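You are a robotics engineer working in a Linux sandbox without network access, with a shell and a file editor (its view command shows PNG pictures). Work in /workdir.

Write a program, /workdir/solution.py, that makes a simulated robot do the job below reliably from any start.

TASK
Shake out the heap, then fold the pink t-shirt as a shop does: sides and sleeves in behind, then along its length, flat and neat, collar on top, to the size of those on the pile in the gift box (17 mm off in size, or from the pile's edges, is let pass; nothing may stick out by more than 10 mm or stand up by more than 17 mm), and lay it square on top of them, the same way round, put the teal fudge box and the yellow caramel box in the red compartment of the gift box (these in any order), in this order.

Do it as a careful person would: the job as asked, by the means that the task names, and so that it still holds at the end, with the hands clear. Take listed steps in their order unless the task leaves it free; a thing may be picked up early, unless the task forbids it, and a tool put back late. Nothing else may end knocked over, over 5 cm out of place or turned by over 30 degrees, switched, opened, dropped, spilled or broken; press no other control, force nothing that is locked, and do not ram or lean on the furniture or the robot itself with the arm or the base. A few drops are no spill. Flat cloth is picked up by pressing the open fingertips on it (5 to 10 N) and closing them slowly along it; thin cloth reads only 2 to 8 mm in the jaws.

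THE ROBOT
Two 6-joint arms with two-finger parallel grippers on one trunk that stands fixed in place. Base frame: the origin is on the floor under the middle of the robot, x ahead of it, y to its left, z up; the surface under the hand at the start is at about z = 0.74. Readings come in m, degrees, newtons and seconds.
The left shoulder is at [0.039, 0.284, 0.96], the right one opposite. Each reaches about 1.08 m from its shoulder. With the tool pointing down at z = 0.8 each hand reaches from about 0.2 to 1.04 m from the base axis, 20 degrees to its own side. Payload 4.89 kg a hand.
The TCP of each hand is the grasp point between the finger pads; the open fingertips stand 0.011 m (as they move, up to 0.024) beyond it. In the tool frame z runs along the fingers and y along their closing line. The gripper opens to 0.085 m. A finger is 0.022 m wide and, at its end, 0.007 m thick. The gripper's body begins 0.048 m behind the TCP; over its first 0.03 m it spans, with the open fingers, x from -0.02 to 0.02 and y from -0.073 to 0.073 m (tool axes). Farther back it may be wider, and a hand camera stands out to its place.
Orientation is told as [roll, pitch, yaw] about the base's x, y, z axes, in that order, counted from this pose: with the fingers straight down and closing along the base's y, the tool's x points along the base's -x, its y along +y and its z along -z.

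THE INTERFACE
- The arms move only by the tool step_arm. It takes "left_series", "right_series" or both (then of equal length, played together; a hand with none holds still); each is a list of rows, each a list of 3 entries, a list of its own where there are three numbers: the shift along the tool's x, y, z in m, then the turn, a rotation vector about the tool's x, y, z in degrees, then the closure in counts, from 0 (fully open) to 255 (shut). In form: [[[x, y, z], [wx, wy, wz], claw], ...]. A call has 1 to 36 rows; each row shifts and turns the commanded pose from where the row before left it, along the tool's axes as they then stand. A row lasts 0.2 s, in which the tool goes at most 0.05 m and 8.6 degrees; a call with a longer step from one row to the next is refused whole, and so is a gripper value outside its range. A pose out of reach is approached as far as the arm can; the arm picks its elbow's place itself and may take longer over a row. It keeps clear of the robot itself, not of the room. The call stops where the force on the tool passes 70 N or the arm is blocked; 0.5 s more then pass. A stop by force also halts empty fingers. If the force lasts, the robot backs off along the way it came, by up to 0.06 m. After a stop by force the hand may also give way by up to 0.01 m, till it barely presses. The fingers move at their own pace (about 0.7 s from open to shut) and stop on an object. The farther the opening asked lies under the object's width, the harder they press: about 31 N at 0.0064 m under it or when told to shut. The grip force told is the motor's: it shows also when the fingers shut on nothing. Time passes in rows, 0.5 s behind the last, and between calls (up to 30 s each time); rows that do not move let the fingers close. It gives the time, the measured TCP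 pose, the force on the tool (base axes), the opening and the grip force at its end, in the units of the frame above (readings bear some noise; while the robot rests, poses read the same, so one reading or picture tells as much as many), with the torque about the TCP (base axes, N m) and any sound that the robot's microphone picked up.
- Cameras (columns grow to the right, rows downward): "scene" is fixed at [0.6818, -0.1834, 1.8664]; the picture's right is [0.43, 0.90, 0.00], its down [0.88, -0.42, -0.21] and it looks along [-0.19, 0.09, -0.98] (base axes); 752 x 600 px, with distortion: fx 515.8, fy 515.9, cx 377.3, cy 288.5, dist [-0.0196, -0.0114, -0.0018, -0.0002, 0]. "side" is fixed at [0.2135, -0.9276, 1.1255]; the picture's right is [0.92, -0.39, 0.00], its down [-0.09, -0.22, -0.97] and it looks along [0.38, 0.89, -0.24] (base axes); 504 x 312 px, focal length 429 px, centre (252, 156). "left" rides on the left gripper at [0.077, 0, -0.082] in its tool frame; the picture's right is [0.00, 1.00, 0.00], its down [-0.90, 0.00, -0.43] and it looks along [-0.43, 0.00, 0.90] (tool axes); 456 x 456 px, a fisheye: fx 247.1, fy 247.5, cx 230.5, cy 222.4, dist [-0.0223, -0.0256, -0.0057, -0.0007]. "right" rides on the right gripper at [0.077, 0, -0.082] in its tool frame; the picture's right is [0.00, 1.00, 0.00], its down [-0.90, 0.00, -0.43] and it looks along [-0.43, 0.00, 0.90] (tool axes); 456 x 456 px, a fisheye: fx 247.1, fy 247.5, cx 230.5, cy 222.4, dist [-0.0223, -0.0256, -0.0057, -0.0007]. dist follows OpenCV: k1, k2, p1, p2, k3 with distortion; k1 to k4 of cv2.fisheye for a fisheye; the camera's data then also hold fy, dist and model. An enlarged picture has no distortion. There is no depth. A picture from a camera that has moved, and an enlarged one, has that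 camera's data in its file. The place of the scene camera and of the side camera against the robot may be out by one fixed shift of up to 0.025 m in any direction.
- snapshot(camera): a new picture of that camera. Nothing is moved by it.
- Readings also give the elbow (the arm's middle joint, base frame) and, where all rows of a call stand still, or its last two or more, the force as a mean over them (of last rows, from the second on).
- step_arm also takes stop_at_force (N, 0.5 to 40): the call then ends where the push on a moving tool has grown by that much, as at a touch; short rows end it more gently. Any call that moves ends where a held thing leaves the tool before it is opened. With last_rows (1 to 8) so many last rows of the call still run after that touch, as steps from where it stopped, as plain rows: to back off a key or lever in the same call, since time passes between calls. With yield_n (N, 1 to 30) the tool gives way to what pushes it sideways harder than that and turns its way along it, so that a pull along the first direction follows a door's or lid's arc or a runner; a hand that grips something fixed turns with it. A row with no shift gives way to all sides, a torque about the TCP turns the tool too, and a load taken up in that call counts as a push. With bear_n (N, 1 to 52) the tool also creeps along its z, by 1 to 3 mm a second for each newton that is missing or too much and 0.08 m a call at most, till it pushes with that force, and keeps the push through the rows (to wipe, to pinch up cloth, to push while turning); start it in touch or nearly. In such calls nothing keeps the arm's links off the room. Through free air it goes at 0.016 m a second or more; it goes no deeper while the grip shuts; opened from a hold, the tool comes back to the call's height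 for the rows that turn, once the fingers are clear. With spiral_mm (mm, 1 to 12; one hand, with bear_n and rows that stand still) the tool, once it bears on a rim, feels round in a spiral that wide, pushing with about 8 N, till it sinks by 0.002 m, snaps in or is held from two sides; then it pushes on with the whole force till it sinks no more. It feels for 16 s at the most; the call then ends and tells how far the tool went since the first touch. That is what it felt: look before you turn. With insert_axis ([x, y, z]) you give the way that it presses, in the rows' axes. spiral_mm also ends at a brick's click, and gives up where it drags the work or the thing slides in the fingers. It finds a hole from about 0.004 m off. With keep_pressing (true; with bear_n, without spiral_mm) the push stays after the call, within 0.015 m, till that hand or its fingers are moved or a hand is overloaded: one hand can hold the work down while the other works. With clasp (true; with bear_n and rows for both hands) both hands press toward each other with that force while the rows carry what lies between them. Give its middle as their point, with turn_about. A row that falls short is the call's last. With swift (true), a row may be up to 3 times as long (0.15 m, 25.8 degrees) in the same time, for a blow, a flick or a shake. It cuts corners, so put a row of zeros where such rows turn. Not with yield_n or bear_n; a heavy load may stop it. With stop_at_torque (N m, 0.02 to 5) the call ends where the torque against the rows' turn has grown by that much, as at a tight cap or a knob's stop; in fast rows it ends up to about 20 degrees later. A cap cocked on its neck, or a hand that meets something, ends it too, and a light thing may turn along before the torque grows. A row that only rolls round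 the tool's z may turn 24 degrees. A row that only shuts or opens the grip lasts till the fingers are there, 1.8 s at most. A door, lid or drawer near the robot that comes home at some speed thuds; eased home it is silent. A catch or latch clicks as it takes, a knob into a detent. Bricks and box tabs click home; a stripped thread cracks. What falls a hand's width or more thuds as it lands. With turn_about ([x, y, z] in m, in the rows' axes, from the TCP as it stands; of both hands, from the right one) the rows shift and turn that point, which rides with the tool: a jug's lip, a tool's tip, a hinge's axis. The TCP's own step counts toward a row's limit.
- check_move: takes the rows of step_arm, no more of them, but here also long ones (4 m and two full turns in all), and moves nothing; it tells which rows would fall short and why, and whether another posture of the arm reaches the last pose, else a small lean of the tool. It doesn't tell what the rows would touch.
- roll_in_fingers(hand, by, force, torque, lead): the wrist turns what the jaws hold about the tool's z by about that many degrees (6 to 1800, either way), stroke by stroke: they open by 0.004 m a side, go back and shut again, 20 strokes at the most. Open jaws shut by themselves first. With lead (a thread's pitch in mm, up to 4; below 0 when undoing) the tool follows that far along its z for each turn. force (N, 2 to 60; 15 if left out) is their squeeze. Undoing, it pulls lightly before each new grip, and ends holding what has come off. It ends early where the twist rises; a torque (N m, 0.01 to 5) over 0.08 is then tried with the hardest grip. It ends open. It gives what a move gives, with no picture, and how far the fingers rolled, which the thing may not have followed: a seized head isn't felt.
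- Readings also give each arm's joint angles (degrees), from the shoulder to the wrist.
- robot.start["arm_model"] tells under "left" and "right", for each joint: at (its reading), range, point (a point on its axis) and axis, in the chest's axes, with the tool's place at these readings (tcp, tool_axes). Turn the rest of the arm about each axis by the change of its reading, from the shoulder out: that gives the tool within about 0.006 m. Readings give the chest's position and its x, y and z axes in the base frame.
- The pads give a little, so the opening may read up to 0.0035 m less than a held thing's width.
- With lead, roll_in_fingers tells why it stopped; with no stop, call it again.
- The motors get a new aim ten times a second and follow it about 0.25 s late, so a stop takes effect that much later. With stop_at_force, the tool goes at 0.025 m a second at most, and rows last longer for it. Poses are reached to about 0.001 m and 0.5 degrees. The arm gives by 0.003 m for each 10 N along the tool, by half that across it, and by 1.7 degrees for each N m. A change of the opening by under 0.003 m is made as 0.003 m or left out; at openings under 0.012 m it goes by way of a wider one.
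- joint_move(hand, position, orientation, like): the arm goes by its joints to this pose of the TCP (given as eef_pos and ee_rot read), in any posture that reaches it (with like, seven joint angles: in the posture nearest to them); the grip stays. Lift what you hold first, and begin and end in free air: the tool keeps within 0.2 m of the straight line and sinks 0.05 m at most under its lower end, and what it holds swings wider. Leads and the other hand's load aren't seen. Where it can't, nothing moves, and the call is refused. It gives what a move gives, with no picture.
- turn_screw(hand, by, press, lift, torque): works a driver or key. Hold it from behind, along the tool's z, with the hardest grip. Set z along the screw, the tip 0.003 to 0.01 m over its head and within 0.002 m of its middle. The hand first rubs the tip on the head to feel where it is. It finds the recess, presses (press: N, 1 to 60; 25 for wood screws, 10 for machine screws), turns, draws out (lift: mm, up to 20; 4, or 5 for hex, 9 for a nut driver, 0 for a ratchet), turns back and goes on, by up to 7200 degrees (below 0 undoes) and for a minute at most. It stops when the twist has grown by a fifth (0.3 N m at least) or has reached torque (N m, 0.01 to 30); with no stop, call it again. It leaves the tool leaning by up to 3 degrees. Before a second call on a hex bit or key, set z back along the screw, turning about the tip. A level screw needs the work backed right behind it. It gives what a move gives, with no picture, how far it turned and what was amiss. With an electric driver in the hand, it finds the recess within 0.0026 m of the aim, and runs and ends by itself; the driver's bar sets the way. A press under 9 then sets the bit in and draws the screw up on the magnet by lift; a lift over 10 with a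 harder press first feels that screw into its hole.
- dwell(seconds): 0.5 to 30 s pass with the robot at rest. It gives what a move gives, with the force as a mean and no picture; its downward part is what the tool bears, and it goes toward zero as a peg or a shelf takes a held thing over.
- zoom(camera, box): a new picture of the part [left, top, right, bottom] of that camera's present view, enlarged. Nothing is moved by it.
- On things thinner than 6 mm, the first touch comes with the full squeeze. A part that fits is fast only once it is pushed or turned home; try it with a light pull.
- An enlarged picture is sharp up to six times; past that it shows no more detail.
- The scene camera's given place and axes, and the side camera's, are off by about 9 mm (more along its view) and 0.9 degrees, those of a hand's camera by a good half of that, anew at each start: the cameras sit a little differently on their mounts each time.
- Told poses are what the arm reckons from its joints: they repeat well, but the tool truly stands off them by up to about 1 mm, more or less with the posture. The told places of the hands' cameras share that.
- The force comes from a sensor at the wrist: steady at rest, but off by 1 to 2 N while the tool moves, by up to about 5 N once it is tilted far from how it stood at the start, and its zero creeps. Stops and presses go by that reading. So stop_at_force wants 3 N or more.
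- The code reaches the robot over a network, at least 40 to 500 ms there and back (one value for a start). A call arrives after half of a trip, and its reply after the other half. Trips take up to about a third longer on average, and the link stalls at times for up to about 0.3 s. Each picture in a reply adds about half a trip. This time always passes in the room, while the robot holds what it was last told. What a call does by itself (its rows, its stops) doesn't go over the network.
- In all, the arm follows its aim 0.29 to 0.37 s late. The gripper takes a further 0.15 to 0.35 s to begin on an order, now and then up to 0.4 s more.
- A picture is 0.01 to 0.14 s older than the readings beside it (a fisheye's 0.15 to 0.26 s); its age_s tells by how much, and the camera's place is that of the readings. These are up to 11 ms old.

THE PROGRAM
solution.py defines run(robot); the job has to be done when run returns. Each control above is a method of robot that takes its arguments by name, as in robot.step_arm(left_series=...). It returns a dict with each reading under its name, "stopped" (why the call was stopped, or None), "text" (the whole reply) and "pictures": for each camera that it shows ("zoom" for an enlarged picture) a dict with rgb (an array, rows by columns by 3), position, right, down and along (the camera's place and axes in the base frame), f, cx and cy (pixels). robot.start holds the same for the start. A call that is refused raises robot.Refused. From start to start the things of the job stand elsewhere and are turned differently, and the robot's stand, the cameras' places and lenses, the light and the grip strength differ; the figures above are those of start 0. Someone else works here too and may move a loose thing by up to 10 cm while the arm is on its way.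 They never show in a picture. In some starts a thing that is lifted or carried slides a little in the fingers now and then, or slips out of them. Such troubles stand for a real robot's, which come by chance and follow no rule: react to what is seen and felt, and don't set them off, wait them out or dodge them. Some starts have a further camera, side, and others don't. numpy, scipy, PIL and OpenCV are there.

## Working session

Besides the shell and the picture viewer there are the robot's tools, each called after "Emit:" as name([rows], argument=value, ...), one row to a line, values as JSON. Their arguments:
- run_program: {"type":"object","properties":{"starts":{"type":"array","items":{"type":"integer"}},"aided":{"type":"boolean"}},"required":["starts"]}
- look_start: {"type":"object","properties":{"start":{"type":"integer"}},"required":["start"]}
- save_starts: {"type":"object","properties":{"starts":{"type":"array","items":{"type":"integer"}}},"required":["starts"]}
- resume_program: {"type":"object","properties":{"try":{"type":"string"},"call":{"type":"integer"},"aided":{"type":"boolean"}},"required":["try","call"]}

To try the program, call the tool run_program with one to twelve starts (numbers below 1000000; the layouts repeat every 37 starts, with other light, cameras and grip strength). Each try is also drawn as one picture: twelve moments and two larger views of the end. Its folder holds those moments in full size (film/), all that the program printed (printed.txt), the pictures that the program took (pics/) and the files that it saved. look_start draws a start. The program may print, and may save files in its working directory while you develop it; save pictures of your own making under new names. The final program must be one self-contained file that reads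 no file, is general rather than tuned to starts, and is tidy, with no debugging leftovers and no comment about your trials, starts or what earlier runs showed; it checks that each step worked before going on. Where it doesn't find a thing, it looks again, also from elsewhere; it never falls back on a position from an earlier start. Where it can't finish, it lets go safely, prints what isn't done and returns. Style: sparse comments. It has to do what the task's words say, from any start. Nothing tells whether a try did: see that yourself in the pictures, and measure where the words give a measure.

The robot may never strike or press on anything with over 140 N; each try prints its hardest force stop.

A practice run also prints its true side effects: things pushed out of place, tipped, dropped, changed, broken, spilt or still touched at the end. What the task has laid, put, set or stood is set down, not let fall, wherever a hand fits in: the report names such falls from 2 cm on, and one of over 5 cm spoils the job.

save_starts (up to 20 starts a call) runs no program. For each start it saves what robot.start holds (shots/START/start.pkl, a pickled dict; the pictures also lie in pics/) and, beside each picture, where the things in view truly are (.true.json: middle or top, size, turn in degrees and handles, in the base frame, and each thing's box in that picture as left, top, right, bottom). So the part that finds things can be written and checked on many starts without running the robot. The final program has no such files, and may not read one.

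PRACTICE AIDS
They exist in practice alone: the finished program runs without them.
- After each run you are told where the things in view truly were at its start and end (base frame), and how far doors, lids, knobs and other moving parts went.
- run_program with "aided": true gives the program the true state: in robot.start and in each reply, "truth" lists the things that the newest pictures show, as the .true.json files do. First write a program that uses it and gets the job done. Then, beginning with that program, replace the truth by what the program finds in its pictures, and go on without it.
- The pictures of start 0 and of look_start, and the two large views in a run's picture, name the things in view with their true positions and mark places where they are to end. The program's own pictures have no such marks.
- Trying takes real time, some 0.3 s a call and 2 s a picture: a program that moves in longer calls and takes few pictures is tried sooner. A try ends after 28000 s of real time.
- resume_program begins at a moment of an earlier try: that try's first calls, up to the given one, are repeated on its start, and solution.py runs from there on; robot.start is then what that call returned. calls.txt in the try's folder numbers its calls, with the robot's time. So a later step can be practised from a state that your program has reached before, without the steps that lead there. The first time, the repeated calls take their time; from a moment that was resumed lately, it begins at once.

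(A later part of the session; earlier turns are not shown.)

```bash
cd /workdir && cat src/20_vision.py src/30_finding.py
```

```text
class View:
    """A picture with the camera that took it."""

    def __init__(self, picture):
        self.rgb = np.asarray(picture["rgb"])
        self.position = np.array(picture["position"], float)
        self.axes = np.array([picture[k] for k in ("right", "down", "along")], float).T
        self.focal = np.array([picture["f"], picture.get("fy", picture["f"])], float)
        self.centre = np.array([picture["cx"], picture["cy"]], float)
        self.model, self.dist = picture.get("model"), picture.get("dist")

    def project(self, points):
        x, y, z = np.moveaxis((np.asarray(points, float) - self.position) @ self.axes, -1, 0)
        if self.model == "fisheye":
            r = np.hypot(x, y) + 1e-12
            angle = np.minimum(np.arctan2(r, z), 1.3)
            scale = angle * np.polyval([*self.dist[::-1], 1.0], angle ** 2) / r
            return np.stack([x * scale, y * scale], -1) * self.focal + self.centre
        x, y = x / np.maximum(z, 1e-3), y / np.maximum(z, 1e-3)
        if self.dist is not None:
            k1, k2, p1, p2, k3 = self.dist
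            r2 = np.minimum(x * x + y * y, 1.5)
            scale = 1 + r2 * (k1 + r2 * (k2 + r2 * k3))
            x, y = x * scale + 2 * p1 * x * y + p2 * (r2 + 2 * x * x), y * scale + p1 * (r2 + 2 * y * y) + 2 * p2 * x * y
        return np.stack([x, y], -1) * self.focal + self.centre

    def plan(self, grid, z):
        """The picture as seen from straight above, true for what lies at height z; black where it has nothing."""
        at = self.project(grid.points(z)).astype(np.float32)
        return cv2.remap(self.rgb, at[..., 0], at[..., 1], cv2.INTER_LINEAR)

    def tints(self, grid, z):
        """Plans of the log ratios red to green and blue to green, counted from the table's grey, and of brightness."""
        rgb = cv2.GaussianBlur(self.rgb.astype(np.float32), (0, 0), 0.6)
        logs = np.log(rgb + 8.0)
        red, blue, light = logs[..., 0] - logs[..., 1], logs[..., 2] - logs[..., 1], rgb.max(-1)
        grey = (np.abs(red) < 0.12) & (blue > -0.12) & (blue < 0.25) & (light > 80) & (light < 250)
        if grey.sum() > 200:
            red, blue = red - np.median(red[grey]), blue - np.median(blue[grey])
        at = self.project(grid.points(z)).astype(np.float32)
        return Tints(*(cv2.remap(layer, at[..., 0], at[..., 1], cv2.INTER_LINEAR) for layer in (red, blue, light)))


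class Tints:
    def __init__(self, red, blue, light):
        self.red, self.blue, self.light = red, blue, light

    def pink(self):
        washed = (self.light >= 248) & ((self.red > 0.08) | (self.red > 0.04) & (self.blue > 0.0))
        return ((self.red > 0.19) | washed) & (self.red < 0.62) & (self.blue > -0.04) & (self.light > 45)

    def scarlet(self):
        return (self.red > 0.55) & (self.blue > -0.28) & (self.light > 55)

    def pale(self):
        return (np.abs(self.red) < 0.17) & (self.blue > -0.24) & (self.light > 85)

    def teal(self):
        return (self.red < -0.25) & (self.light > 60)

    def yellow(self):
        return (self.blue + self.red < -0.3) & (self.blue < -0.35) & (self.red > -0.15) & (self.red < 0.35) & (self.light > 120)


class Grid:
    """A map of the table: rows run against the heading, columns to its right."""

    def __init__(self, centre, half, cell, yaw=0.0):
        self.centre, self.cell = np.array(centre[:2], float), cell
        self.shape = tuple(int(round(2 * h / cell)) + 1 for h in np.broadcast_to(half, 2))
        self.axes = -np.array([perp(heading(yaw)), heading(yaw)])
        self.middle = (np.array(self.shape[::-1]) - 1) / 2

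    def place(self, pixels):
        return self.centre + (np.asarray(pixels, float) - self.middle) @ self.axes * self.cell

    def pixel(self, places):
        return (np.asarray(places, float)[..., :2] - self.centre) @ self.axes.T / self.cell + self.middle

    def points(self, z):
        rows, columns = np.mgrid[:self.shape[0], :self.shape[1]]
        return np.dstack([self.place(np.dstack([columns, rows])), np.broadcast_to(z, self.shape)])

    def disc(self, radius):
        size = 2 * max(1, int(round(radius / self.cell))) + 1
        return cv2.getStructuringElement(cv2.MORPH_ELLIPSE, (size, size))

    def opened(self, mask, radius):
        return cv2.morphologyEx(mask.astype(np.uint8), cv2.MORPH_OPEN, self.disc(radius)) > 0

    def closed(self, mask, radius):
        return cv2.morphologyEx(mask.astype(np.uint8), cv2.MORPH_CLOSE, self.disc(radius)) > 0

    def grown(self, mask, radius):
        return cv2.dilate(mask.astype(np.uint8), self.disc(radius)) > 0

    def blobs(self, mask, least, most=np.inf):
        """The connected parts with an area in that range, largest first, their holes filled."""
        labels = ndimage.label(mask)[0]
        areas = np.bincount(labels.ravel())[1:] * self.cell ** 2
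        return [ndimage.binary_fill_holes(labels == i + 1) for i in np.argsort(-areas) if least <= areas[i] <= most]

    def centroid(self, mask):
        return self.place(ndimage.center_of_mass(mask)[::-1])

    def outline(self, mask):
        contours = cv2.findContours(mask.astype(np.uint8), cv2.RETR_EXTERNAL, cv2.CHAIN_APPROX_NONE)[0]
        return self.place(max(contours, key=cv2.contourArea)[:, 0])


class Frame:
    """A place and heading on the table: u runs along the heading, v to its left."""

    def __init__(self, origin, yaw, length=0.0, width=0.0):
        self.origin, self.yaw, self.length, self.width = np.array(origin[:2], float), yaw, length, width
        self.along, self.left = heading(yaw), perp(heading(yaw))

    def at(self, u, v=0.0):
        return self.origin + u * self.along + v * self.left

    def of(self, places):
        return (np.asarray(places)[..., :2] - self.origin) @ np.array([self.along, self.left]).T


def rectangle(points, facing):
    """The least rectangle round the points; its long side heads within a quarter turn of facing."""
    centre, (length, width), yaw = cv2.minAreaRect((points * 1000).astype(np.float32))
    if width > length:
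        length, width, yaw = width, length, yaw + 90
    return Frame(np.array(centre) / 1000, facing + wrap(yaw - facing, 180), length / 1000, width / 1000)


def boxed(outline, frame):
    """The frame, at its heading, set round the outline."""
    low, high = frame.of(outline).min(0), frame.of(outline).max(0)
    return Frame(frame.at(*(low + high) / 2), frame.yaw, *(high - low))


def squared(outline, frame, band=(-0.35, 0.3)):
    """The frame turned onto the outline's midline within a band of its length, and set round the outline."""
    for _ in range(2):
        u, v = frame.of(outline).T
        stations = np.linspace(*band, 12) * np.ptp(u) + (u.min() + u.max()) / 2
        middles = [(v[near].min() + v[near].max()) / 2 for near in np.abs(u - stations[:, None]) < 0.004]
        frame = Frame(frame.origin, frame.yaw + np.degrees(np.arctan(np.polyfit(stations, middles, 1)[0])))
    return boxed(outline, frame)


def farthest(points, way):
    return points[np.argmax(points @ way)]


def find_cloth(view, around, half, cell=0.001, z=TABLE + 0.005):
    """The outline of the pink shirt, or None."""
    grid = Grid(around, half, cell)
    tints = view.tints(grid, z)
    pink = grid.opened(tints.pink(), 0.004)
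    sheen = grid.closed(pink, 0.015) & (tints.light > 190) & ((tints.red > 0.04) | (tints.light > 252))
    blobs = grid.blobs(pink | grid.opened(pink | sheen, 0.004), 0.008)
    return grid.outline(blobs[0]) if blobs else None


def print_area(view, outline, z):
    """How much of the red print on the shirt's front shows within an outline."""
    grid = Grid(outline.mean(0), 0.35, 0.002)
    inside = cv2.fillPoly(np.zeros(grid.shape, np.uint8), [grid.pixel(outline).astype(np.int32)], 1)
    return (grid.opened(view.tints(grid, z).scarlet(), 0.006) & (inside > 0)).sum() * grid.cell ** 2


def find_pile(view, around, half, cell=0.001):
    """The outline of the pile's top shirt: a pale rectangle round a red print."""
    grid = Grid(around, half, cell)
    tints = view.tints(grid, PILE_TOP)
    pale = grid.opened(tints.pale(), 0.004)
    for top in grid.blobs(pale, 0.025, 0.055):
        pile = rectangle(grid.outline(top), 0.0)
        printed = (top & tints.scarlet()).sum() * cell ** 2 > 0.001
        if printed and top.sum() * cell ** 2 > 0.85 * pile.length * pile.width and pile.length < 1.5 * pile.width:
            return grid.outline(top)
    return None


def find_compartment(view, pile):
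    """The long red floor beside the pile, heading to the pile's left."""
    grid = Grid(pile.origin, 0.3, 0.001)
    for blob in grid.blobs(grid.opened(view.tints(grid, BOX_FLOOR + 0.012).scarlet(), 0.004), 0.006, 0.025):
        floor = rectangle(grid.outline(blob), pile.yaw + 90)
        if floor.length > 3 * floor.width and floor.length > 0.8 * pile.width:
            return floor
    return None


def refind_compartment(view, floor):
    """The red floor near where it was, though sweets may cover part of it."""
    grid = Grid(floor.origin, (0.27, 0.18), 0.001, floor.yaw)
    red = grid.opened(view.tints(grid, BOX_FLOOR + 0.012).scarlet(), 0.002)
    size = np.array([floor.length, floor.width])
    cover = ndimage.uniform_filter(red.astype(float), (size / grid.cell).astype(int))
    if cover.max() < 0.25:
        return None
    peak = Frame(grid.place(np.unravel_index(cover.argmax(), cover.shape)[::-1]), floor.yaw)
    points = grid.place(np.argwhere(red)[:, ::-1])
    found = rectangle(points[(np.abs(peak.of(points)) < size / 2 + (0.03, 0.012)).all(1)], floor.yaw)
    return found if np.abs(size - (found.length, found.width)).max() < 0.014 else None


def find_box(view, around, half, cell=0.001):
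    """The pile, heading away from the compartment, and the compartment; or None."""
    outline = find_pile(view, around, half, cell)
    floor = None if outline is None else find_compartment(view, rectangle(outline, 0.0))
    if floor is None:
        return None
    pile = boxed(outline, Frame(floor.origin, floor.yaw - 90))
    left, right = long_sides(outline, pile)
    return Frame(pile.at(0.003, (left + right) / 2), pile.yaw, pile.length + 0.007, left - right + 0.009), floor


def find_table_edge(view, pile):
    """The table's near edge to the right of the gift box, heading into the table; None where it isn't seen."""
    best, edge = 0.45, None
    for yaw in pile.yaw + np.arange(-14, 14.1, 1.0):
        grid = Grid(pile.at(-0.3, -0.42), (0.16, 0.2), 0.004, yaw)
        tints = view.tints(grid, TABLE)
        seen = tints.light > 12
        floor = np.where(tints.light < 70, 1.0, np.clip((-tints.blue - 0.06) / 0.1, 0, 1))
        rise = ((floor[2:] - floor[:-2]) * (seen[2:] & seen[:-2])).mean(1)
        rise = np.convolve(rise, [0.25, 0.5, 0.25], "same")
        if rise.max() > best:
            best, edge = rise.max(), Frame(grid.place([grid.middle[0], np.argmax(rise) + 1]), yaw)
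    return edge


def find_cuff(view, outline, z, wanted=lambda place: True):
    """The square-ended, stitched tab that sticks out of the cloth.

    Gives a score, a frame that heads outward from the tab's end, and the side of its longer edge: the sleeve's top.
    """
    tree, inside = cKDTree(outline), outline.mean(0)
    grid = Grid(inside, 0.35, 0.001)
    shade = np.log(cv2.GaussianBlur(view.plan(grid, z).astype(np.float32).sum(-1), (0, 0), 0.8) + 10)
    rim = np.array([(0.0, v) for v in np.linspace(-0.031, 0.031, 11)]
                   + [(-u, side * 0.039) for side in (1, -1) for u in (0.008, 0.014, 0.02, 0.028, 0.036)])
    band = np.mgrid[-0.02:-0.0025:0.001, -0.03:0.031:0.002][..., None]
    best = (-np.inf, None, 0)
    for first in outline[::3]:
        for second in outline[np.abs(np.linalg.norm(outline - first, axis=1) - 0.06) < 0.0007]:
            tab = Frame((first + second) / 2, bearing(second - first) - 90)
            if tab.along @ unit(tab.origin - inside) > 0.6 and wanted(tab.origin):
                off = tree.query(tab.at(rim[:, :1], rim[:, 1:]))[0]
                left, right = rms(off[11:16]), rms(off[16:])
                misfit = 0.5 * rms(off[:11]) + 0.6 * rms(off[[11, 12, 16, 17]]) + min(left, right)
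                misfit += max(0.0, 0.01 - tree.query([tab.at(0, 0.085), tab.at(0, -0.085)])[0].min())
                across = cv2.remap(shade, grid.pixel(tab.at(*band)).astype(np.float32), None, cv2.INTER_LINEAR)
                across = ndimage.uniform_filter1d(across, 5, axis=1)
                stitch = np.percentile((np.minimum(across[:-8], across[8:]) - across[4:-4]).max(0), 20)
                score = 80 * min(stitch, 0.1) - 1000 * misfit
                if score > best[0]:
                    best = (score, tab, np.sign(right - left))
    return best


def find_sweet(view, around, half, colour, z):
    """The upper face of a sweet box, its top at height z."""
    grid = Grid(around, half, max(0.001, np.max(half) / 450))
    parts = grid.opened(getattr(view.tints(grid, z), colour)(), 0.002)
    for group in grid.blobs(grid.grown(parts, 0.012), 0.0035, 0.0095):
        lid = rectangle(grid.place(np.argwhere(group & parts)[:, ::-1]), 90.0)
        if 1.4 < lid.length / lid.width < 3.5 and 0.06 < lid.length < 0.1:
            return fitted(view, lid, z, (SWEET_LENGTH, SWEET_WIDTH if lid.width > 0.031 else SWEET_HEIGHT))
    return None


def fitted(view, frame, z, size):
    """The frame moved and turned onto the sharpest edges that lie about its size apart."""
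    best = (-1.0, frame)
    for yaw in frame.yaw + np.arange(-7, 7.1, 1.0):
        grid = Grid(frame.origin, np.array(size) / 2 + 0.014, 0.0005, yaw)
        plan, pairs = view.plan(grid, z).astype(float), []
        for profile, extent in zip((plan[:, 34:-34].mean(1), plan[34:-34].mean(0)), size):
            edge = np.linalg.norm(ndimage.gaussian_filter1d(profile, 2, axis=0, order=1), axis=1)
            gaps = range(int(0.93 * extent / grid.cell), int(1.07 * extent / grid.cell) + 1)
            pairs.append(max((min(edge[i], edge[i + n]) + 0.2 * (edge[i] + edge[i + n]), i + n / 2, n) for n in gaps
                             for i in range(len(edge) - n) if abs(2 * i + n + 1 - len(edge)) * grid.cell < 0.007))
        sharpness, middle, gaps = np.array(pairs).T
        if sharpness.sum() > best[0]:
            best = (sharpness.sum(), Frame(grid.place(middle[::-1]), yaw, *gaps * grid.cell))
    return best[1]


def shift_between(first, second, around, half, z):
    """How far the things round a place lie in the second view from where they lie in the first."""
    grid = Grid(around, half, 0.001)
    plans = [cv2.GaussianBlur(view.tints(grid, z).red.clip(0, 0.6), (0, 0), 1.5) for view in (first, second)]
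    margin = 35
    match = cv2.matchTemplate(plans[1], plans[0][margin:-margin, margin:-margin], cv2.TM_CCOEFF_NORMED)
    _, quality, _, best = cv2.minMaxLoc(match)
    return (np.array(best) - margin) @ grid.axes * grid.cell if quality > 0.85 else None


def hem_corners(outline, frame):
    """The far corners of the shirt, left and right."""
    return [farthest(outline, frame.along + side * frame.left) for side in (1, -1)]


def open_hem(outline, frame):
    """A frame at the middle of the hem, if the shirt's lower part lies open and square at its far end."""
    left, right = hem_corners(outline, frame)
    hem = Frame((left + right) / 2, bearing(left - right) - 90, 0.0, norm(left - right))
    lower = hem.of(outline)[hem.of(outline)[:, 0] > -0.13]
    area = cv2.contourArea(cv2.convexHull((1000 * lower).astype(np.float32))) / 1e6
    square = 0.9 < area / (0.13 * hem.width) < 1.2 and lower[:, 0].max() < 0.022 and np.ptp(lower[:, 1]) < 0.36
    return hem if square and 0.28 < hem.width < 0.336 and abs(wrap(hem.yaw - frame.yaw)) < 25 else None


def body_of(outline, frame):
    """A frame at the middle of the hem, heading away from the collar, with the size of the shirt's body; or None."""
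    left, right = hem_corners(outline, frame)
    shirt = Frame((left + right) / 2, bearing(left - right) - 90)
    u, v = shirt.of(outline).T
    edges = [(u < -0.05) & (u > -0.2) & (side * v > 0.04) for side in (1, -1)]
    if min(edge.sum() for edge in edges) < 60:
        return None
    fits = [np.polyfit(u[edge], v[edge], 1) for edge in edges]
    slope, offset = np.mean(fits, 0)
    width = np.polyval(fits[0] - fits[1], -0.13)
    shirt = Frame(shirt.at(0, offset), shirt.yaw + np.degrees(np.arctan(slope)))
    u, v = shirt.of(outline).T
    hem = u[(np.abs(v) < 0.35 * width) & (u > -0.1)]
    return Frame(shirt.at(np.median(hem)), shirt.yaw, np.median(hem) - u.min(), width) if len(hem) else None


def long_sides(outline, frame):
    """Where a folded shirt's left and right sides mostly run."""
    u, v = frame.of(outline).T
    return [np.median(v[(side * v > 0.3 * frame.width) & (np.abs(u) < 0.4 * frame.length)]) for side in (1, -1)]


def sticking_out(outline, frame):
    """How far anything stands out of a folded shirt's sides."""
    (left, right), v = long_sides(outline, frame), frame.of(outline)[:, 1]
    return max(v.max() - left, right - v.min())


def lopsided(outline, frame):
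    """How far the shoulders differ from their mirror image."""
    points = frame.of(outline)
    shoulders = points[(points[:, 0] < 0.1 - frame.length) & (np.abs(points[:, 1]) < 0.14)]
    return float(cKDTree(points).query(shoulders * (1, -1))[0].max())
```

```bash
cd /workdir && cat src/40_site.py src/60_sweets.py; cat dev/end.py dev/var.py build.sh
```

```text
class Eyes:
    """The hand cameras, with how far each sits off its told place."""

    LOOKOUTS = (((0.58, 0.24, 0), (0.62, -0.33, 0)), ((0.8, 0.3, -20), (0.8, -0.3, 20)),
                ((0.45, 0.45, 30), (0.45, -0.5, -40)), ((0.55, 0.1, -60), (0.7, -0.55, 90)))

    def __init__(self, arms):
        self.arms = arms
        self.offset = {h: np.zeros(3) for h in HANDS}

    def view(self, hand):
        view = View(self.arms.robot.snapshot(camera=hand)["pictures"][hand])
        view.position += self.arms.axes(hand) @ self.offset[hand]
        return view

    def over(self, hand, place, height, yaw):
        """The pose that holds a camera at a height above a place, or as near to it as the arm gets upright."""
        base = self.arms.base[hand][:2]
        tool = np.asarray(place[:2]) + 0.077 * heading(yaw)
        tool = base + unit(tool - base) * np.clip(norm(tool - base), 0.3, 0.84)
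        return Pose(np.append(tool, TABLE + height - 0.082), self.arms.yaw_for(hand, tool, yaw), (0, 0), 0)

    def look(self, hand, place, height, yaw, others=None):
        self.arms.travel({hand: self.over(hand, place, height, yaw), **(others or {})}, settle=1)
        return self.view(hand)

    def look_round(self):
        """Yields both hands' pictures of the table, from one pair of places after another."""
        for places in self.LOOKOUTS:
            self.arms.travel({h: Pose((x, y, TABLE + 0.42), yaw, (0, 0), 0) for h, (x, y, yaw) in zip(HANDS, places)}, 1)
            yield [self.view(h) for h in HANDS]

    def search(self, finder, name):
        found = first_found(finder(view) for views in self.look_round() for view in views)
        if found is None:
            raise Setback(f"{name} is nowhere to be seen")
        return found

    def true_up(self, places, heights):
        """Sees the same things from one spot with each hand turned both ways: half their shift is the camera's error."""
        arms, views = self.arms, {h: [] for h in places}
        away = {h: p[:2] - arms.base[h][:2] for h, p in places.items()}
        spots = {h: arms.base[h][:2] + unit(d) * np.clip(norm(d), 0.42, 0.8) for h, d in away.items()}
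        for turn in (-90, 90):
            arms.travel({h: self.over(h, spot, heights[h], arms.arm_bearing(h, spot) + turn) for h, spot in spots.items()}, 1)
            for h in places:
                views[h].append(self.view(h))
        for h, (first, second) in views.items():
            shift = shift_between(first, second, places[h], 0.17, places[h][2])
            if shift is not None and norm(shift) < 0.04:
                half = np.append(shift / 2, 0.0)
                self.offset[h] -= arms.axes(h).T @ half
                first.position += half
                second.position -= half
        return views

    def true_height(self, hand, place, z, half, yaw, others):
        """Sees a flat thing from either side: its shift tells how far the camera's height is off."""
        first, second = (self.look(hand, place + side * 0.12 * perp(heading(yaw)), 0.42, yaw, others) for side in (1, -1))
        shift, base = shift_between(first, second, place, half, z), (second.position - first.position)[:2]
        if shift is not None and norm(base) > 0.1:
            error = (first.position[2] - z) * (1 / (1 - shift @ base / norm(base) ** 2) - 1)
            self.offset[hand] += self.arms.axes(hand).T @ (np.clip(error, -0.025, 0.025) * UP)


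class Site:
    """Where the pile and the compartment are, and the bench: the clear stretch of table to their right."""

    WHOLE_TABLE = ((0.7, 0.0), (0.6, 0.85), 0.003)

    def __init__(self, arms):
        self.arms, self.eyes = arms, Eyes(arms)
        box = cloth = None
        for views in self.eyes.look_round():
            box = box or first_found(find_box(view, *self.WHOLE_TABLE) for view in views)
            cloth = first_found(find_cloth(view, *self.WHOLE_TABLE) for view in views[::-1])
            if box and cloth is not None:
                break
        else:
            raise Setback("the gift box or the shirt is nowhere to be seen")
        self.pile, self.compartment = box
        head_on = abs(self.pile.yaw) < 20
        self.edge = find_table_edge(views[1], self.pile) or Frame(self.pile.at(-0.275), 0.0 if head_on else self.pile.yaw)
        self.bench = self.choose_bench([0] if head_on else range(-50, 51, 5))
        self.hem_line = max([0.405] + [u for u in np.arange(0.405, 0.431, 0.005) if self.stretch(self.bench, u) < 1.03])
        self.heap = cloth.mean(0)
        places = {"left": np.append(self.pile.at(-0.03), PILE_TOP), "right": np.append(self.heap, TABLE + 0.01)}
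        self.heap_views = self.eyes.true_up(places, {"left": 0.42, "right": 0.38})["right"]
        self.eyes.true_height("left", self.pile.origin, PILE_TOP, 0.085, self.pile.yaw, {"right": arms.parked("right")})

    def stretch(self, bench, u):
        """The farthest that an arm has to reach to fold a shirt with its hem at u."""
        places = {"left": ((0, 0.143), (-0.02, 0.015), (-0.29, -0.225)), "right": ((0, -0.143), (-0.29, 0.225))}
        return max(norm(bench.at(u + du, v) - self.arms.base[h][:2]) for h in HANDS for du, v in places[h])

    def choose_bench(self, turns):
        """The frame, from collar to hem, in which the flat shirt fits beside the box and both arms reach it best."""
        edge, choices = self.edge, []
        shape = np.array([(u, side * v) for u, v in ((0, 0.09), (0.1, 0.25), (0.16, 0.22), (0.45, 0.17)) for side in (1, -1)])
        for turn in turns:
            u, v = Frame((0, 0), turn).at(shape[:, :1], shape[:, 1:]).T
            for depth in np.arange(0.012, 0.3, 0.01) if np.ptp(v) < 0.565 else ():
                bench = Frame(edge.at(depth - u.min()), edge.yaw + turn)
                overlap = self.pile.of(bench.at(shape[:, :1], shape[:, 1:]))[:, 1].max() + 0.153
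                bench = Frame(bench.origin - overlap / (edge.left @ self.pile.left) * edge.left, bench.yaw)
                near = max(0.0, 0.345 - bench.origin[0])
                choices.append((max(self.stretch(bench, 0.42), 0.975) + 0.001 * abs(bench.yaw) + 0.1 * depth + 2 * near, bench))
        return min(choices, key=lambda choice: choice[0])[1]

    def at(self, u, v, height):
        return np.append(self.bench.at(u, v), TABLE + height)

    def view_box(self, u, v):
        outward = self.pile.origin - self.arms.base["left"][:2]
        yaw = bearing(outward) if norm(outward) > 0.85 else self.pile.yaw
        return self.eyes.look("left", self.pile.at(u, v), 0.42, yaw, {"right": self.arms.parked("right")})

    def measure_pile(self):
        for v in (0.0, 0.0, 0.06):
            box = find_box(self.view_box(-0.05, v), self.pile.origin, 0.32)
            box = box or self.eyes.search(lambda view: find_box(view, *self.WHOLE_TABLE), "the pile")
            moved = norm(box[0].origin - self.pile.origin)
            self.pile, self.compartment = box
            if moved < 0.04:
                return

    def follow_box(self, u=-0.05):
        """Finds the box again by its compartment, now that the pile is covered; gives the picture."""
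        for v in (0.0, 0.06, -0.06):
            view = self.view_box(u, v)
            floor = refind_compartment(view, self.compartment)
            if floor is not None:
                if norm(floor.origin - self.compartment.origin) > 0.006:
                    place = floor.at(*self.compartment.of(self.pile.origin))
                    self.pile, self.compartment = Frame(place, floor.yaw - 90, self.pile.length, self.pile.width), floor
                return view
        raise Setback("the compartment is nowhere to be seen")

    def on_board(self, place, margin=0.0):
        along, across = self.compartment.of(place)
        return abs(along) < 0.135 + margin and abs(across + 0.104) < 0.21 + margin

    def on_bench(self, place):
        return not self.on_board(place, 0.05) and self.edge.of(place)[0] > 0.02


class Packer:
    """Puts the sweet boxes in the compartment, one in each half."""

    def __init__(self, site):
        self.site, self.arms, self.eyes = site, site.arms, site.eyes
        self.packed = {}
        self.view = site.follow_box(-0.15)

    def footing(self, place):
        floor = self.site.compartment
        if (np.abs(floor.of(place)) < (floor.length / 2, floor.width / 2)).all():
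            return BOX_FLOOR
        return BOARD_TOP if self.site.on_board(place) else TABLE

    def inside(self, lid):
        floor = self.site.compartment
        corners = floor.of([lid.at(u * lid.length / 2, v * lid.width / 2) for u in (1, -1) for v in (1, -1)])
        return (np.abs(corners) < (floor.length / 2 + 0.003, floor.width / 2 + 0.003)).all()

    def locate(self, colour):
        """Finds a sweet box, and measures it from straight above with the hand that is to take it."""
        top = BOARD_TOP + SWEET_HEIGHT
        lid = find_sweet(self.view, self.site.compartment.origin, 0.3, colour, top)
        for turn in (0, 0, 40, -40):
            if lid is None:
                lid = self.eyes.search(lambda view: find_sweet(view, *Site.WHOLE_TABLE[:2], colour, top), f"the {colour} box")
            expected = lid.origin
            hand, other = HANDS[::1 if expected[1] > -0.1 else -1]
            view = self.eyes.look(hand, expected, 0.33, self.site.pile.yaw + turn, {other: self.arms.parked(other)})
            lid = find_sweet(view, expected, 0.2, colour, self.footing(expected) + SWEET_HEIGHT)
            if lid is not None and norm(lid.origin - expected) < 0.02:
                return hand, lid
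        raise Missed(f"the {colour} box couldn't be measured")

    def against_wall(self, lid):
        """Whether the gift box's wall leaves no room for a finger at one of the sweet box's ends."""
        along, across = self.site.compartment.of([lid.at(u, v) for u in (0.06, -0.06) for v in (0.011, -0.011)]).T
        return ((np.abs(along) < 0.13) & (across < 0.032)).any()

    def grip_pose(self, place, turn, yaw, tilt, height):
        lean, width = tilt * heading(yaw), SWEET_LENGTH if turn % 180 else SWEET_WIDTH
        return Pose(fingertips_at(place, self.footing(place) + height, yaw, lean, width + 0.005), yaw, lean)

    def choose_grip(self, hand, lid, place, yaw, turns, tilts):
        """The turn to the box, the two yaws and the least tilt about the closing line with which the arm moves it there."""
        arms = self.arms
        for tilt in tilts:
            ways = [(turn, arms.yaw_for(hand, lid.origin, lid.yaw + turn)) for turn in turns]
            for turn, way in sorted(ways, key=lambda pair: abs(pair[1] - arms.arm_bearing(hand, lid.origin))):
                ends = (way, way if yaw is None else arms.yaw_for(hand, place, yaw))
                poses = [self.grip_pose(p, turn, end, tilt, z) for p, end in zip((lid.origin, place), ends) for z in (0, 0.06)]
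                if abs(way - arms.arm_bearing(hand, lid.origin)) < 150 and all(arms.fits(hand, q.p, q.lean) for q in poses):
                    return turn, ends, tilt
        return None

    def move(self, hand, lid, place, turn, yaws, tilt):
        """Takes a sweet box by its ends or its sides, and sets it down at a place."""
        arms = self.arms
        width = SWEET_LENGTH if turn % 180 else lid.width
        wide = claw_for(width + 0.014)
        high, low, down, up = (self.grip_pose(lid.origin, turn, yaws[0], tilt, z) for z in (0.1, 0.031, 0.006, 0.055))
        arms.travel({hand: high.after(Pose(claw=wide))})
        held = arms.go({hand: low}) and arms.go({hand: down}, stop_at_force=5)
        if held:
            arms.work_claws([hand], [claw_for(width - 0.007)])
            held = abs(arms.opening(hand) - width) < 0.006 and arms.now[hand + "_grasp_force"] > 5
        if held:
            over, low, down = (self.grip_pose(place, turn, yaws[1], tilt, z) for z in (0.051, 0.031, 0.0))
            held = arms.go({hand: [up, over, low]})
            if arms.opening(hand) > width - 0.005:
                arms.go({hand: down}, stop_at_force=3)
        arms.work_claws([hand], [wide])
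        arms.go({hand: Pose(arms.position(hand) - 0.07 * arms.axes(hand)[:, 2])})
        if not held:
            raise Missed("the fingers didn't keep hold of it")

    def pack(self, colour):
        site, misses = self.site, 0
        for _ in range(8):
            try:
                hand, lid = self.locate(colour)
                taken = [site.compartment.of(other.origin)[0] for other in self.packed.values()]
                side = -np.sign(taken[0]) if taken else np.sign(site.compartment.of(lid.origin)[0] + 1e-6)
                place = site.compartment.at(side * 0.056)
                grip = self.choose_grip(hand, lid, place, site.pile.yaw, (90, 270), (0, 4, -4, 8, 12, 16, 20, 25))
                by_sides = misses == 2 or self.against_wall(lid)
                if grip is None or by_sides:
                    turns, misses = (0, 180) if by_sides else (0, 90, 180, 270), 0
                    place = site.compartment.at(-0.22)
                    grip = self.choose_grip(hand, lid, place, None, turns, sorted(range(-30, 31, 5), key=abs))
                if grip is None:
                    raise Setback(f"the {colour} box is out of reach")
                self.move(hand, lid, place, *grip)
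            except Missed:
                misses += 1
            self.view = site.follow_box(-0.15)
            lid = find_sweet(self.view, site.compartment.origin, 0.3, colour, BOX_FLOOR + SWEET_HEIGHT)
            if lid is not None and self.inside(lid):
                self.packed[colour] = lid
                return
        raise Setback(f"the {colour} box couldn't be put in")
def report(tag):
    T=G.robot.th('pink'); P=G.robot.th('white'); F=Frame(P['centre'],P['yaw']+90)
    LOG('RESULT',tag,'top',T['top_z'],'corners',(1000*F.of(T['corners'])).round().astype(int).tolist(),'z',[round(1000*c[2])-794 for c in T['corners']],'hem',(1000*F.of(T['own_corners'][:2])).round().astype(int).tolist(),'neck',(1000*F.of(T['neck'])).round())
def _edges(s,o,frame,*a):
    if frame is not G.site.pile: return
    u,v=frame.of(o).T
    LOG('EDGES',(1000*(np.array([u.max(),-u.min(),v.max(),-v.min()])-np.repeat([frame.length,frame.width],2)/2)).round())
    extra(np.append(frame.origin,0.8),0.2,('side',))
    if G.robot.T: report('')
wrapm(Folder,'check_bundle',before=_edges)
wrapm(Folder,'pat',before=lambda s: G.robot.T and report('laid'))
class Late(Exception): pass
def _late(s):
    if time.time()-G.robot.t0>G.V.get('wall',1e9): raise Late
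wrapm(Folder,'take_up',before=_late)
def _redo(s,r):
    if G.V.get('redo'): G.V['redo']-=1; raise Setback('FORCED')
wrapm(Folder,'check_pile',after=_redo)
def main(robot):
    idx=which(robot.start['pictures']['scene']); G.V=V={**VAR.get('all',{}),**VAR.get(idx,{})}; LOG('VAR',idx,V)
    for k,x in V.items(): setattr(Folder,k,x)
    if not V.get('sweets'): Packer.pack=lambda *a: None
    _run(robot)
VAR={'all':dict(wall=1650,sweets=0,redo=1)}
#!/bin/bash
cd /workdir
if [ -n "$1" ]; then cat src/*.py dev/dbg.py dev/known.py dev/spy.py "$@" > solution.py; else cat src/*.py > solution.py; fi
```

```bash
cd /workdir && diff old/src_032/50_shirt.py src/50_shirt.py | head -220; cat dev/bund.py; ls runs 2>/dev/null | tail -5; ls
```

```text
7a8
>     FOLD_OPENING = 0.03
12,13c13,14
<         self.next_cuff = None
<         self.tries_left = self.TRIES
---
>         self.next_cuff, self.has_cuff = None, False
>         self.tries_left, self.misses = self.TRIES, 0
20,21c21,22
<         steps = (self.take_up, self.shake_by_one_cuff, self.take_second_cuff, self.shake_by_both_cuffs, self.smooth,
<                  self.fold_left, self.fold_right, self.fold_length, self.lay_on_pile, self.pat, self.check_pile)
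---
>         steps = (self.take_up, self.shake_out, self.smooth, self.fold_left, self.fold_right,
>                  self.fold_length, self.lay_on_pile, self.pat, self.check_pile)
34,36c35,37
<     @staticmethod
<     def repeat_if_missed(step):
<         for _ in range(2):
---
>     def repeat_if_missed(self, step):
>         for misses in range(3):
>             self.misses = misses
39,41c40,42
<             except Missed:
<                 pass
<         return step()
---
>             except Missed as missed:
>                 why = str(missed)
>         raise Setback(why)
44c45
<         return all(self.arms.opening(h) > 0.0008 for h in hands)
---
>         return all(self.arms.claw[h] == SHUT and self.arms.opening(h) > 0.0008 for h in hands)
59c60
<         arms.work_claws(grips, [SHUT], bear_n=force)
---
>         arms.work_claws(grips, [claw_for(opening)] * 3 * self.misses + [SHUT], bear_n=force)
126a128
>         self.has_cuff = way is not None
128c130
<             if way is not None or score < -3 or not self.within_reach(cuff.origin):
---
>             if way is not None or score < self.CUFF_SCORE or not self.within_reach(cuff.origin):
135,136c137,138
<             if score >= self.CUFF_SCORE and norm(expected.origin - cuff.origin) < 0.015:
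<                 yaw = arms.yaw_for("right", cuff.origin, cuff.yaw)
---
>             if score >= self.CUFF_SCORE - 2 and norm(expected.origin - cuff.origin) < 0.015:
>                 self.has_cuff, yaw = True, arms.yaw_for("right", cuff.origin, cuff.yaw)
139,141c141,147
<         clear = np.array([p for p in outline[::3] if self.within_reach(p)])
<         if len(clear) < 10:
<             return self.take_from_box(outline)
---
>         middle, clear = outline.mean(0), np.array([p for p in outline[::3] if self.within_reach(p)])
>         if site.on_board(middle) and len(clear) < 30:
>             self.take_from_box(middle)
>             raise Missed("it lay in the gift box")
>         if len(clear) < 10 or not self.misses and way is None and score >= self.CUFF_SCORE and site.on_bench(middle):
>             self.draw_nearer(middle)
>             raise Missed("its cuff was out of reach")
149,154c155,172
<     def take_from_box(self, outline):
<         pile = self.site.pile
<         place = pile.at(*np.clip(pile.of(outline.mean(0)) - 0.06, -0.07, 0.07))
<         yaw = self.arms.arm_bearing("right", place)
<         self.pinch({"right": (place, yaw, (0, 0))}, z=PILE_TOP + 0.01, high=0.12)
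<         self.carry([{"right": Pose(np.append(self.site.pile.at(-0.1, -0.1), PILE_TOP + 0.3))}])
---
>     def draw_nearer(self, middle):
>         """Slides the heap toward the bench."""
>         arms, base = self.arms, self.arms.base["right"][:2]
>         place = base + unit(middle - base) * min(norm(middle - base), 1.02)
>         shift = 0.16 * unit(self.bench.at(0.1) - place)
>         self.pinch({"right": (place, bearing(place - base), (0, 0))}, z=TABLE + 0.025, high=0.12)
>         self.carry([{"right": Pose(arms.position("right") + np.append(shift, 0.005))}], step=0.03)
>         self.let_go(["right"])
>         self.middle = middle + shift
> 
>     def take_from_box(self, middle):
>         """Moves the shirt from the pile back to the bench, by its collar if the arm gets to that."""
>         pile, base = self.site.pile, self.arms.base["left"][:2]
>         u, v = np.clip(pile.of(middle), -0.07, 0.07)
>         places = [pile.at(np.clip(u + du, -0.09, 0.085), v) for du in (0.085, 0.04, 0.0, -0.07)][self.misses:]
>         place = next((p for p in places if norm(p - base) < 1.0), places[-1])
>         self.pinch({"left": (place, bearing(place - base), (0, 0))}, z=PILE_TOP + 0.004, high=0.12)
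>         self.put_down()
159c177
<         self.pinch({hand: (tip - 0.008 * unit(outward), yaw, (0, 0))}, high=0.14)
---
>         self.pinch({hand: (tip - (0.008 + 0.01 * self.misses) * unit(outward), yaw, (0, 0))}, high=0.14)
161,162c179,195
<     def shake_by_one_cuff(self):
<         """Shakes the shirt and lays it across the bench, which leaves the other sleeve on top at its far end."""
---
>     def shake_out(self):
>         """Gets the shirt to hang by both cuffs and lays it down. A cuff in the right hand is kept from round to round."""
>         self.next_cuff, both = None, False
>         for turn in (-90, 90, -90, 0):
>             if not both:
>                 self.shake_by_one_hand(turn)
>                 self.repeat_if_missed(self.take_far_end)
>             left_at = self.shake_by_both_hands()
>             if open_hem(self.see_laid()[1], self.bench):
>                 return self.let_go(["right"])
>             both = self.repeat_if_missed(lambda: self.take_second_cuff(*self.see_laid(), 3.5, left_at))
>             if not (both or self.has_cuff):
>                 break
>         raise Setback("it doesn't hang by both cuffs")
> 
>     def shake_by_one_hand(self, turn):
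>         """Shakes the shirt and lays it across the bench, which leaves the other sleeve at its far end."""
164d196
<         self.next_cuff = None
166c198
<         way = [Pose(self.arms.position("right") + rise * UP) for rise in (0.025, 0.2)] + [Pose(top, self.bench.yaw - 90, (0, 0))]
---
>         way = [Pose(self.arms.position("right") + rise * UP) for rise in (0.025, 0.2)] + [Pose(top, self.bench.yaw + turn, (0, 0))]
173c205
<     def see_laid(self, z=TABLE + 0.01):
---
>     def see_laid(self):
175,176c207,209
<         view = self.eyes.look("left", self.middle + 0.14 * self.bench.left - 0.04 * self.bench.along, 0.4, self.bench.yaw)
<         outline = find_cloth(view, self.middle, 0.4, z=z)
---
>         place = self.middle + 0.14 * self.bench.left - 0.04 * self.bench.along
>         view = self.eyes.look("left", place, 0.4, self.bench.yaw)
>         outline = find_cloth(view, self.middle, 0.4, z=TABLE + 0.01)
179c212
<         return view, outline, z
---
>         return view, outline
181,189c214,229
<     def take_second_cuff(self, any_corner=True):
<         arms, (view, outline, z) = self.arms, self.see_laid()
<         held = arms.position("right")[:2]
<         away = np.linalg.norm(outline - held, axis=1)
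<         score, cuff, _ = find_cuff(view, outline, z)
<         if score >= self.CUFF_SCORE - (0 if any_corner else 2) and norm(cuff.origin - held) > 0.38:
<             top = np.sign(cuff.left @ (cuff.origin - held))
<             self.pinch({"left": (cuff.at(-0.008, 0.012 * top), arms.yaw_for("left", cuff.origin, cuff.yaw + 180), (0, 0))})
<         elif any_corner and away.max() > 0.4:
---
>     def take_second_cuff(self, view, outline, leeway=0.0, tried=np.inf):
>         """Takes a cuff far from the right hand in the left, if one shows elsewhere than at a place already tried."""
>         arms, held = self.arms, self.arms.position("right")[:2]
>         score, cuff, _ = find_cuff(view, outline, TABLE + 0.01, lambda p: norm(p - held) > 0.38 and norm(p - tried) > 0.1)
>         if score < self.CUFF_SCORE - leeway:
>             return False
>         top = np.sign(cuff.left @ (cuff.origin - held))
>         self.pinch({"left": (cuff.at(-0.008, 0.012 * top), arms.yaw_for("left", cuff.origin, cuff.yaw + 180), (0, 0))})
>         return True
> 
>     def take_far_end(self):
>         view, outline = self.see_laid()
>         away = np.linalg.norm(outline - self.arms.position("right")[:2], axis=1)
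>         if away.max() < 0.4:
>             raise Setback("it doesn't open out")
>         if not self.take_second_cuff(view, outline):
191,192d230
<         else:
<             raise Setback("its other cuff isn't to be seen")
196c234,235
<         return {h: Pose(self.site.at(u, across, height), self.bench.yaw - 90, (0, 0)) for h, across in zip(HANDS, (v, v - 2 * half))}
---
>         return {"left": Pose(self.site.at(u, v, height), self.bench.yaw - 90, (0, 0)),
>                 "right": Pose(self.site.at(u, v - 2 * half, height), None, (0, 0))}
198,199c237,238
<     def shake_by_both_cuffs(self):
<         """Shakes the shirt, stretched between the hands, and lays it down with its hem away from the robot."""
---
>     def shake_by_both_hands(self):
>         """Shakes the stretched shirt and lays it down, hem away from the robot; gives where the left hand let go."""
201,214c240,248
<         for again in (True, True, False):
<             half = min(0.205, norm(arms.position("left") - arms.position("right")) / 2)
<             self.carry([{h: Pose(arms.position(h) + 0.15 * UP) for h in HANDS}, self.spread(u, 0.47, half)], step=0.06)
<             self.carry([self.spread(u, 0.47, 0.275)], stop_at_force=3)
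<             half = norm(arms.position("left") - arms.position("right")) / 2 - 0.006
<             self.carry([self.spread(u, height, half) for height in (0.39, 0.49, 0.39, 0.49, 0.49)], step=0.11)
<             self.carry([self.spread(end + du, height, half) for du, height in ((0.4, 0.42), (0.38, 0.36), (0.06, 0.06), (0.0, 0.03))])
<             self.middle = self.bench.at(end + 0.17)
<             self.let_go(["left"])
<             if open_hem(self.see_laid()[1], self.bench):
<                 return self.let_go(["right"])
<             if again:
<                 self.repeat_if_missed(lambda: self.take_second_cuff(False))
<         raise Setback("it doesn't hang by both cuffs")
---
>         half = min(0.205, norm(arms.position("left") - arms.position("right")) / 2)
>         self.carry([{h: Pose(arms.position(h) + 0.15 * UP) for h in HANDS}, self.spread(u, 0.47, half)], step=0.06)
>         self.carry([self.spread(u, 0.47, 0.275)], stop_at_force=3)
>         half = norm(arms.position("left") - arms.position("right")) / 2 - 0.006
>         self.carry([self.spread(u, height, half) for height in (0.39, 0.49, 0.39, 0.49, 0.49)], step=0.11)
>         self.carry([self.spread(end + du, height, half) for du, height in ((0.4, 0.42), (0.38, 0.36), (0.06, 0.06), (0.0, 0.03))])
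>         self.middle = self.bench.at(end + 0.17)
>         self.let_go(["left"])
>         return arms.position("left")[:2]
258c292
<         out, opening = side * body.left, 0.03
---
>         out = side * body.left
266c300
<             radius = reach - opening / 2 * np.minimum(1, 3 * t)
---
>             radius = reach - self.FOLD_OPENING / 2 * np.minimum(1, 3 * t)
271,280c305,308
<         for from_hem, from_cuff in sorted(product((0.022, 0.04, 0.06, 0.08), (0.02, 0.04, 0.06)), key=sum):
<             arcs = {hem_hand: arc(corner - 0.011 * out - from_hem * body.along, 0.0, 1.0, 0.008),
<                     cuff_hand: arc(cuff - from_cuff * out, -0.012, 0.8, 0.01 if side > 0 else 0.02)}
<             grips = self.fold_grips(arcs, body.yaw)
<             if grips:
<                 break
<         else:
<             raise Setback("the arms can't both get at it")
<         self.pinch({h: (arcs[h][0, :2], *grips[h]) for h in HANDS}, opening)
<         self.carry([{h: self.arms.tips_at(h, arcs[h][k], arcs[h][k, 2], *grips[h]) for h in HANDS} for k in range(1, 9)], step=0.04)
---
"""bund.py RUN [max]: strip, bundle (and pile) crops for each fold"""
import sys,glob,re,cv2,numpy as np
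cells=[]
for d in sorted(sum((glob.glob(f'/workdir/runs/{r}_start*') if '_' not in r else [f'/workdir/runs/{r}'] for r in sys.argv[1:]),[])):
    t=open(d+'/log.txt').read(); n=0; step=''; seq=[]
    for l in t.split('\n'):
        m=re.match(r'\[(\d+)\]',l)
        if m: n=int(m[1])
        if l.startswith('STEP'): step=l.split()[1]
        if l.startswith('SEEN') and step=='fold_length': seq=[n]
        if l.startswith('BUNDLE'):
            if step=='lay_on_pile': seq=seq[:1]+[n]; cells.append([d,seq,l])
            else: cells[-1][1].append(n)
ims=[]
for d,seq,l in cells:
    row=[]
    for k,n in enumerate(seq):
        im=cv2.imread(max(f for f in glob.glob(d+'/plan_*.png') if int(f[-7:-4])<=n))
        row.append(cv2.resize(im[70:530,180:420],(136,260),interpolation=cv2.INTER_AREA) if k==0 else im[170:430,190:410] if k==1 else im[50:310,125:355])
    if len(row)<3: row.append(np.zeros((260,230,3),np.uint8))
    row=np.hstack(row[:3]); cv2.putText(row,d.split('start')[1],(2,16),0,0.55,(0,0,0),2); ims.append(row)
ims+=[np.zeros_like(ims[0])]*(-len(ims)%3)
cv2.imwrite('/workdir/dev/v.jpg',np.vstack([np.hstack(ims[i:i+3]) for i in range(0,len(ims),3)]),[1,88])
034_start82
034_start84
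034_start88
034_start89
034_start92
__pycache__
build.sh
dev
old
pics
runs
shots
solution.py
src
start0
views
```

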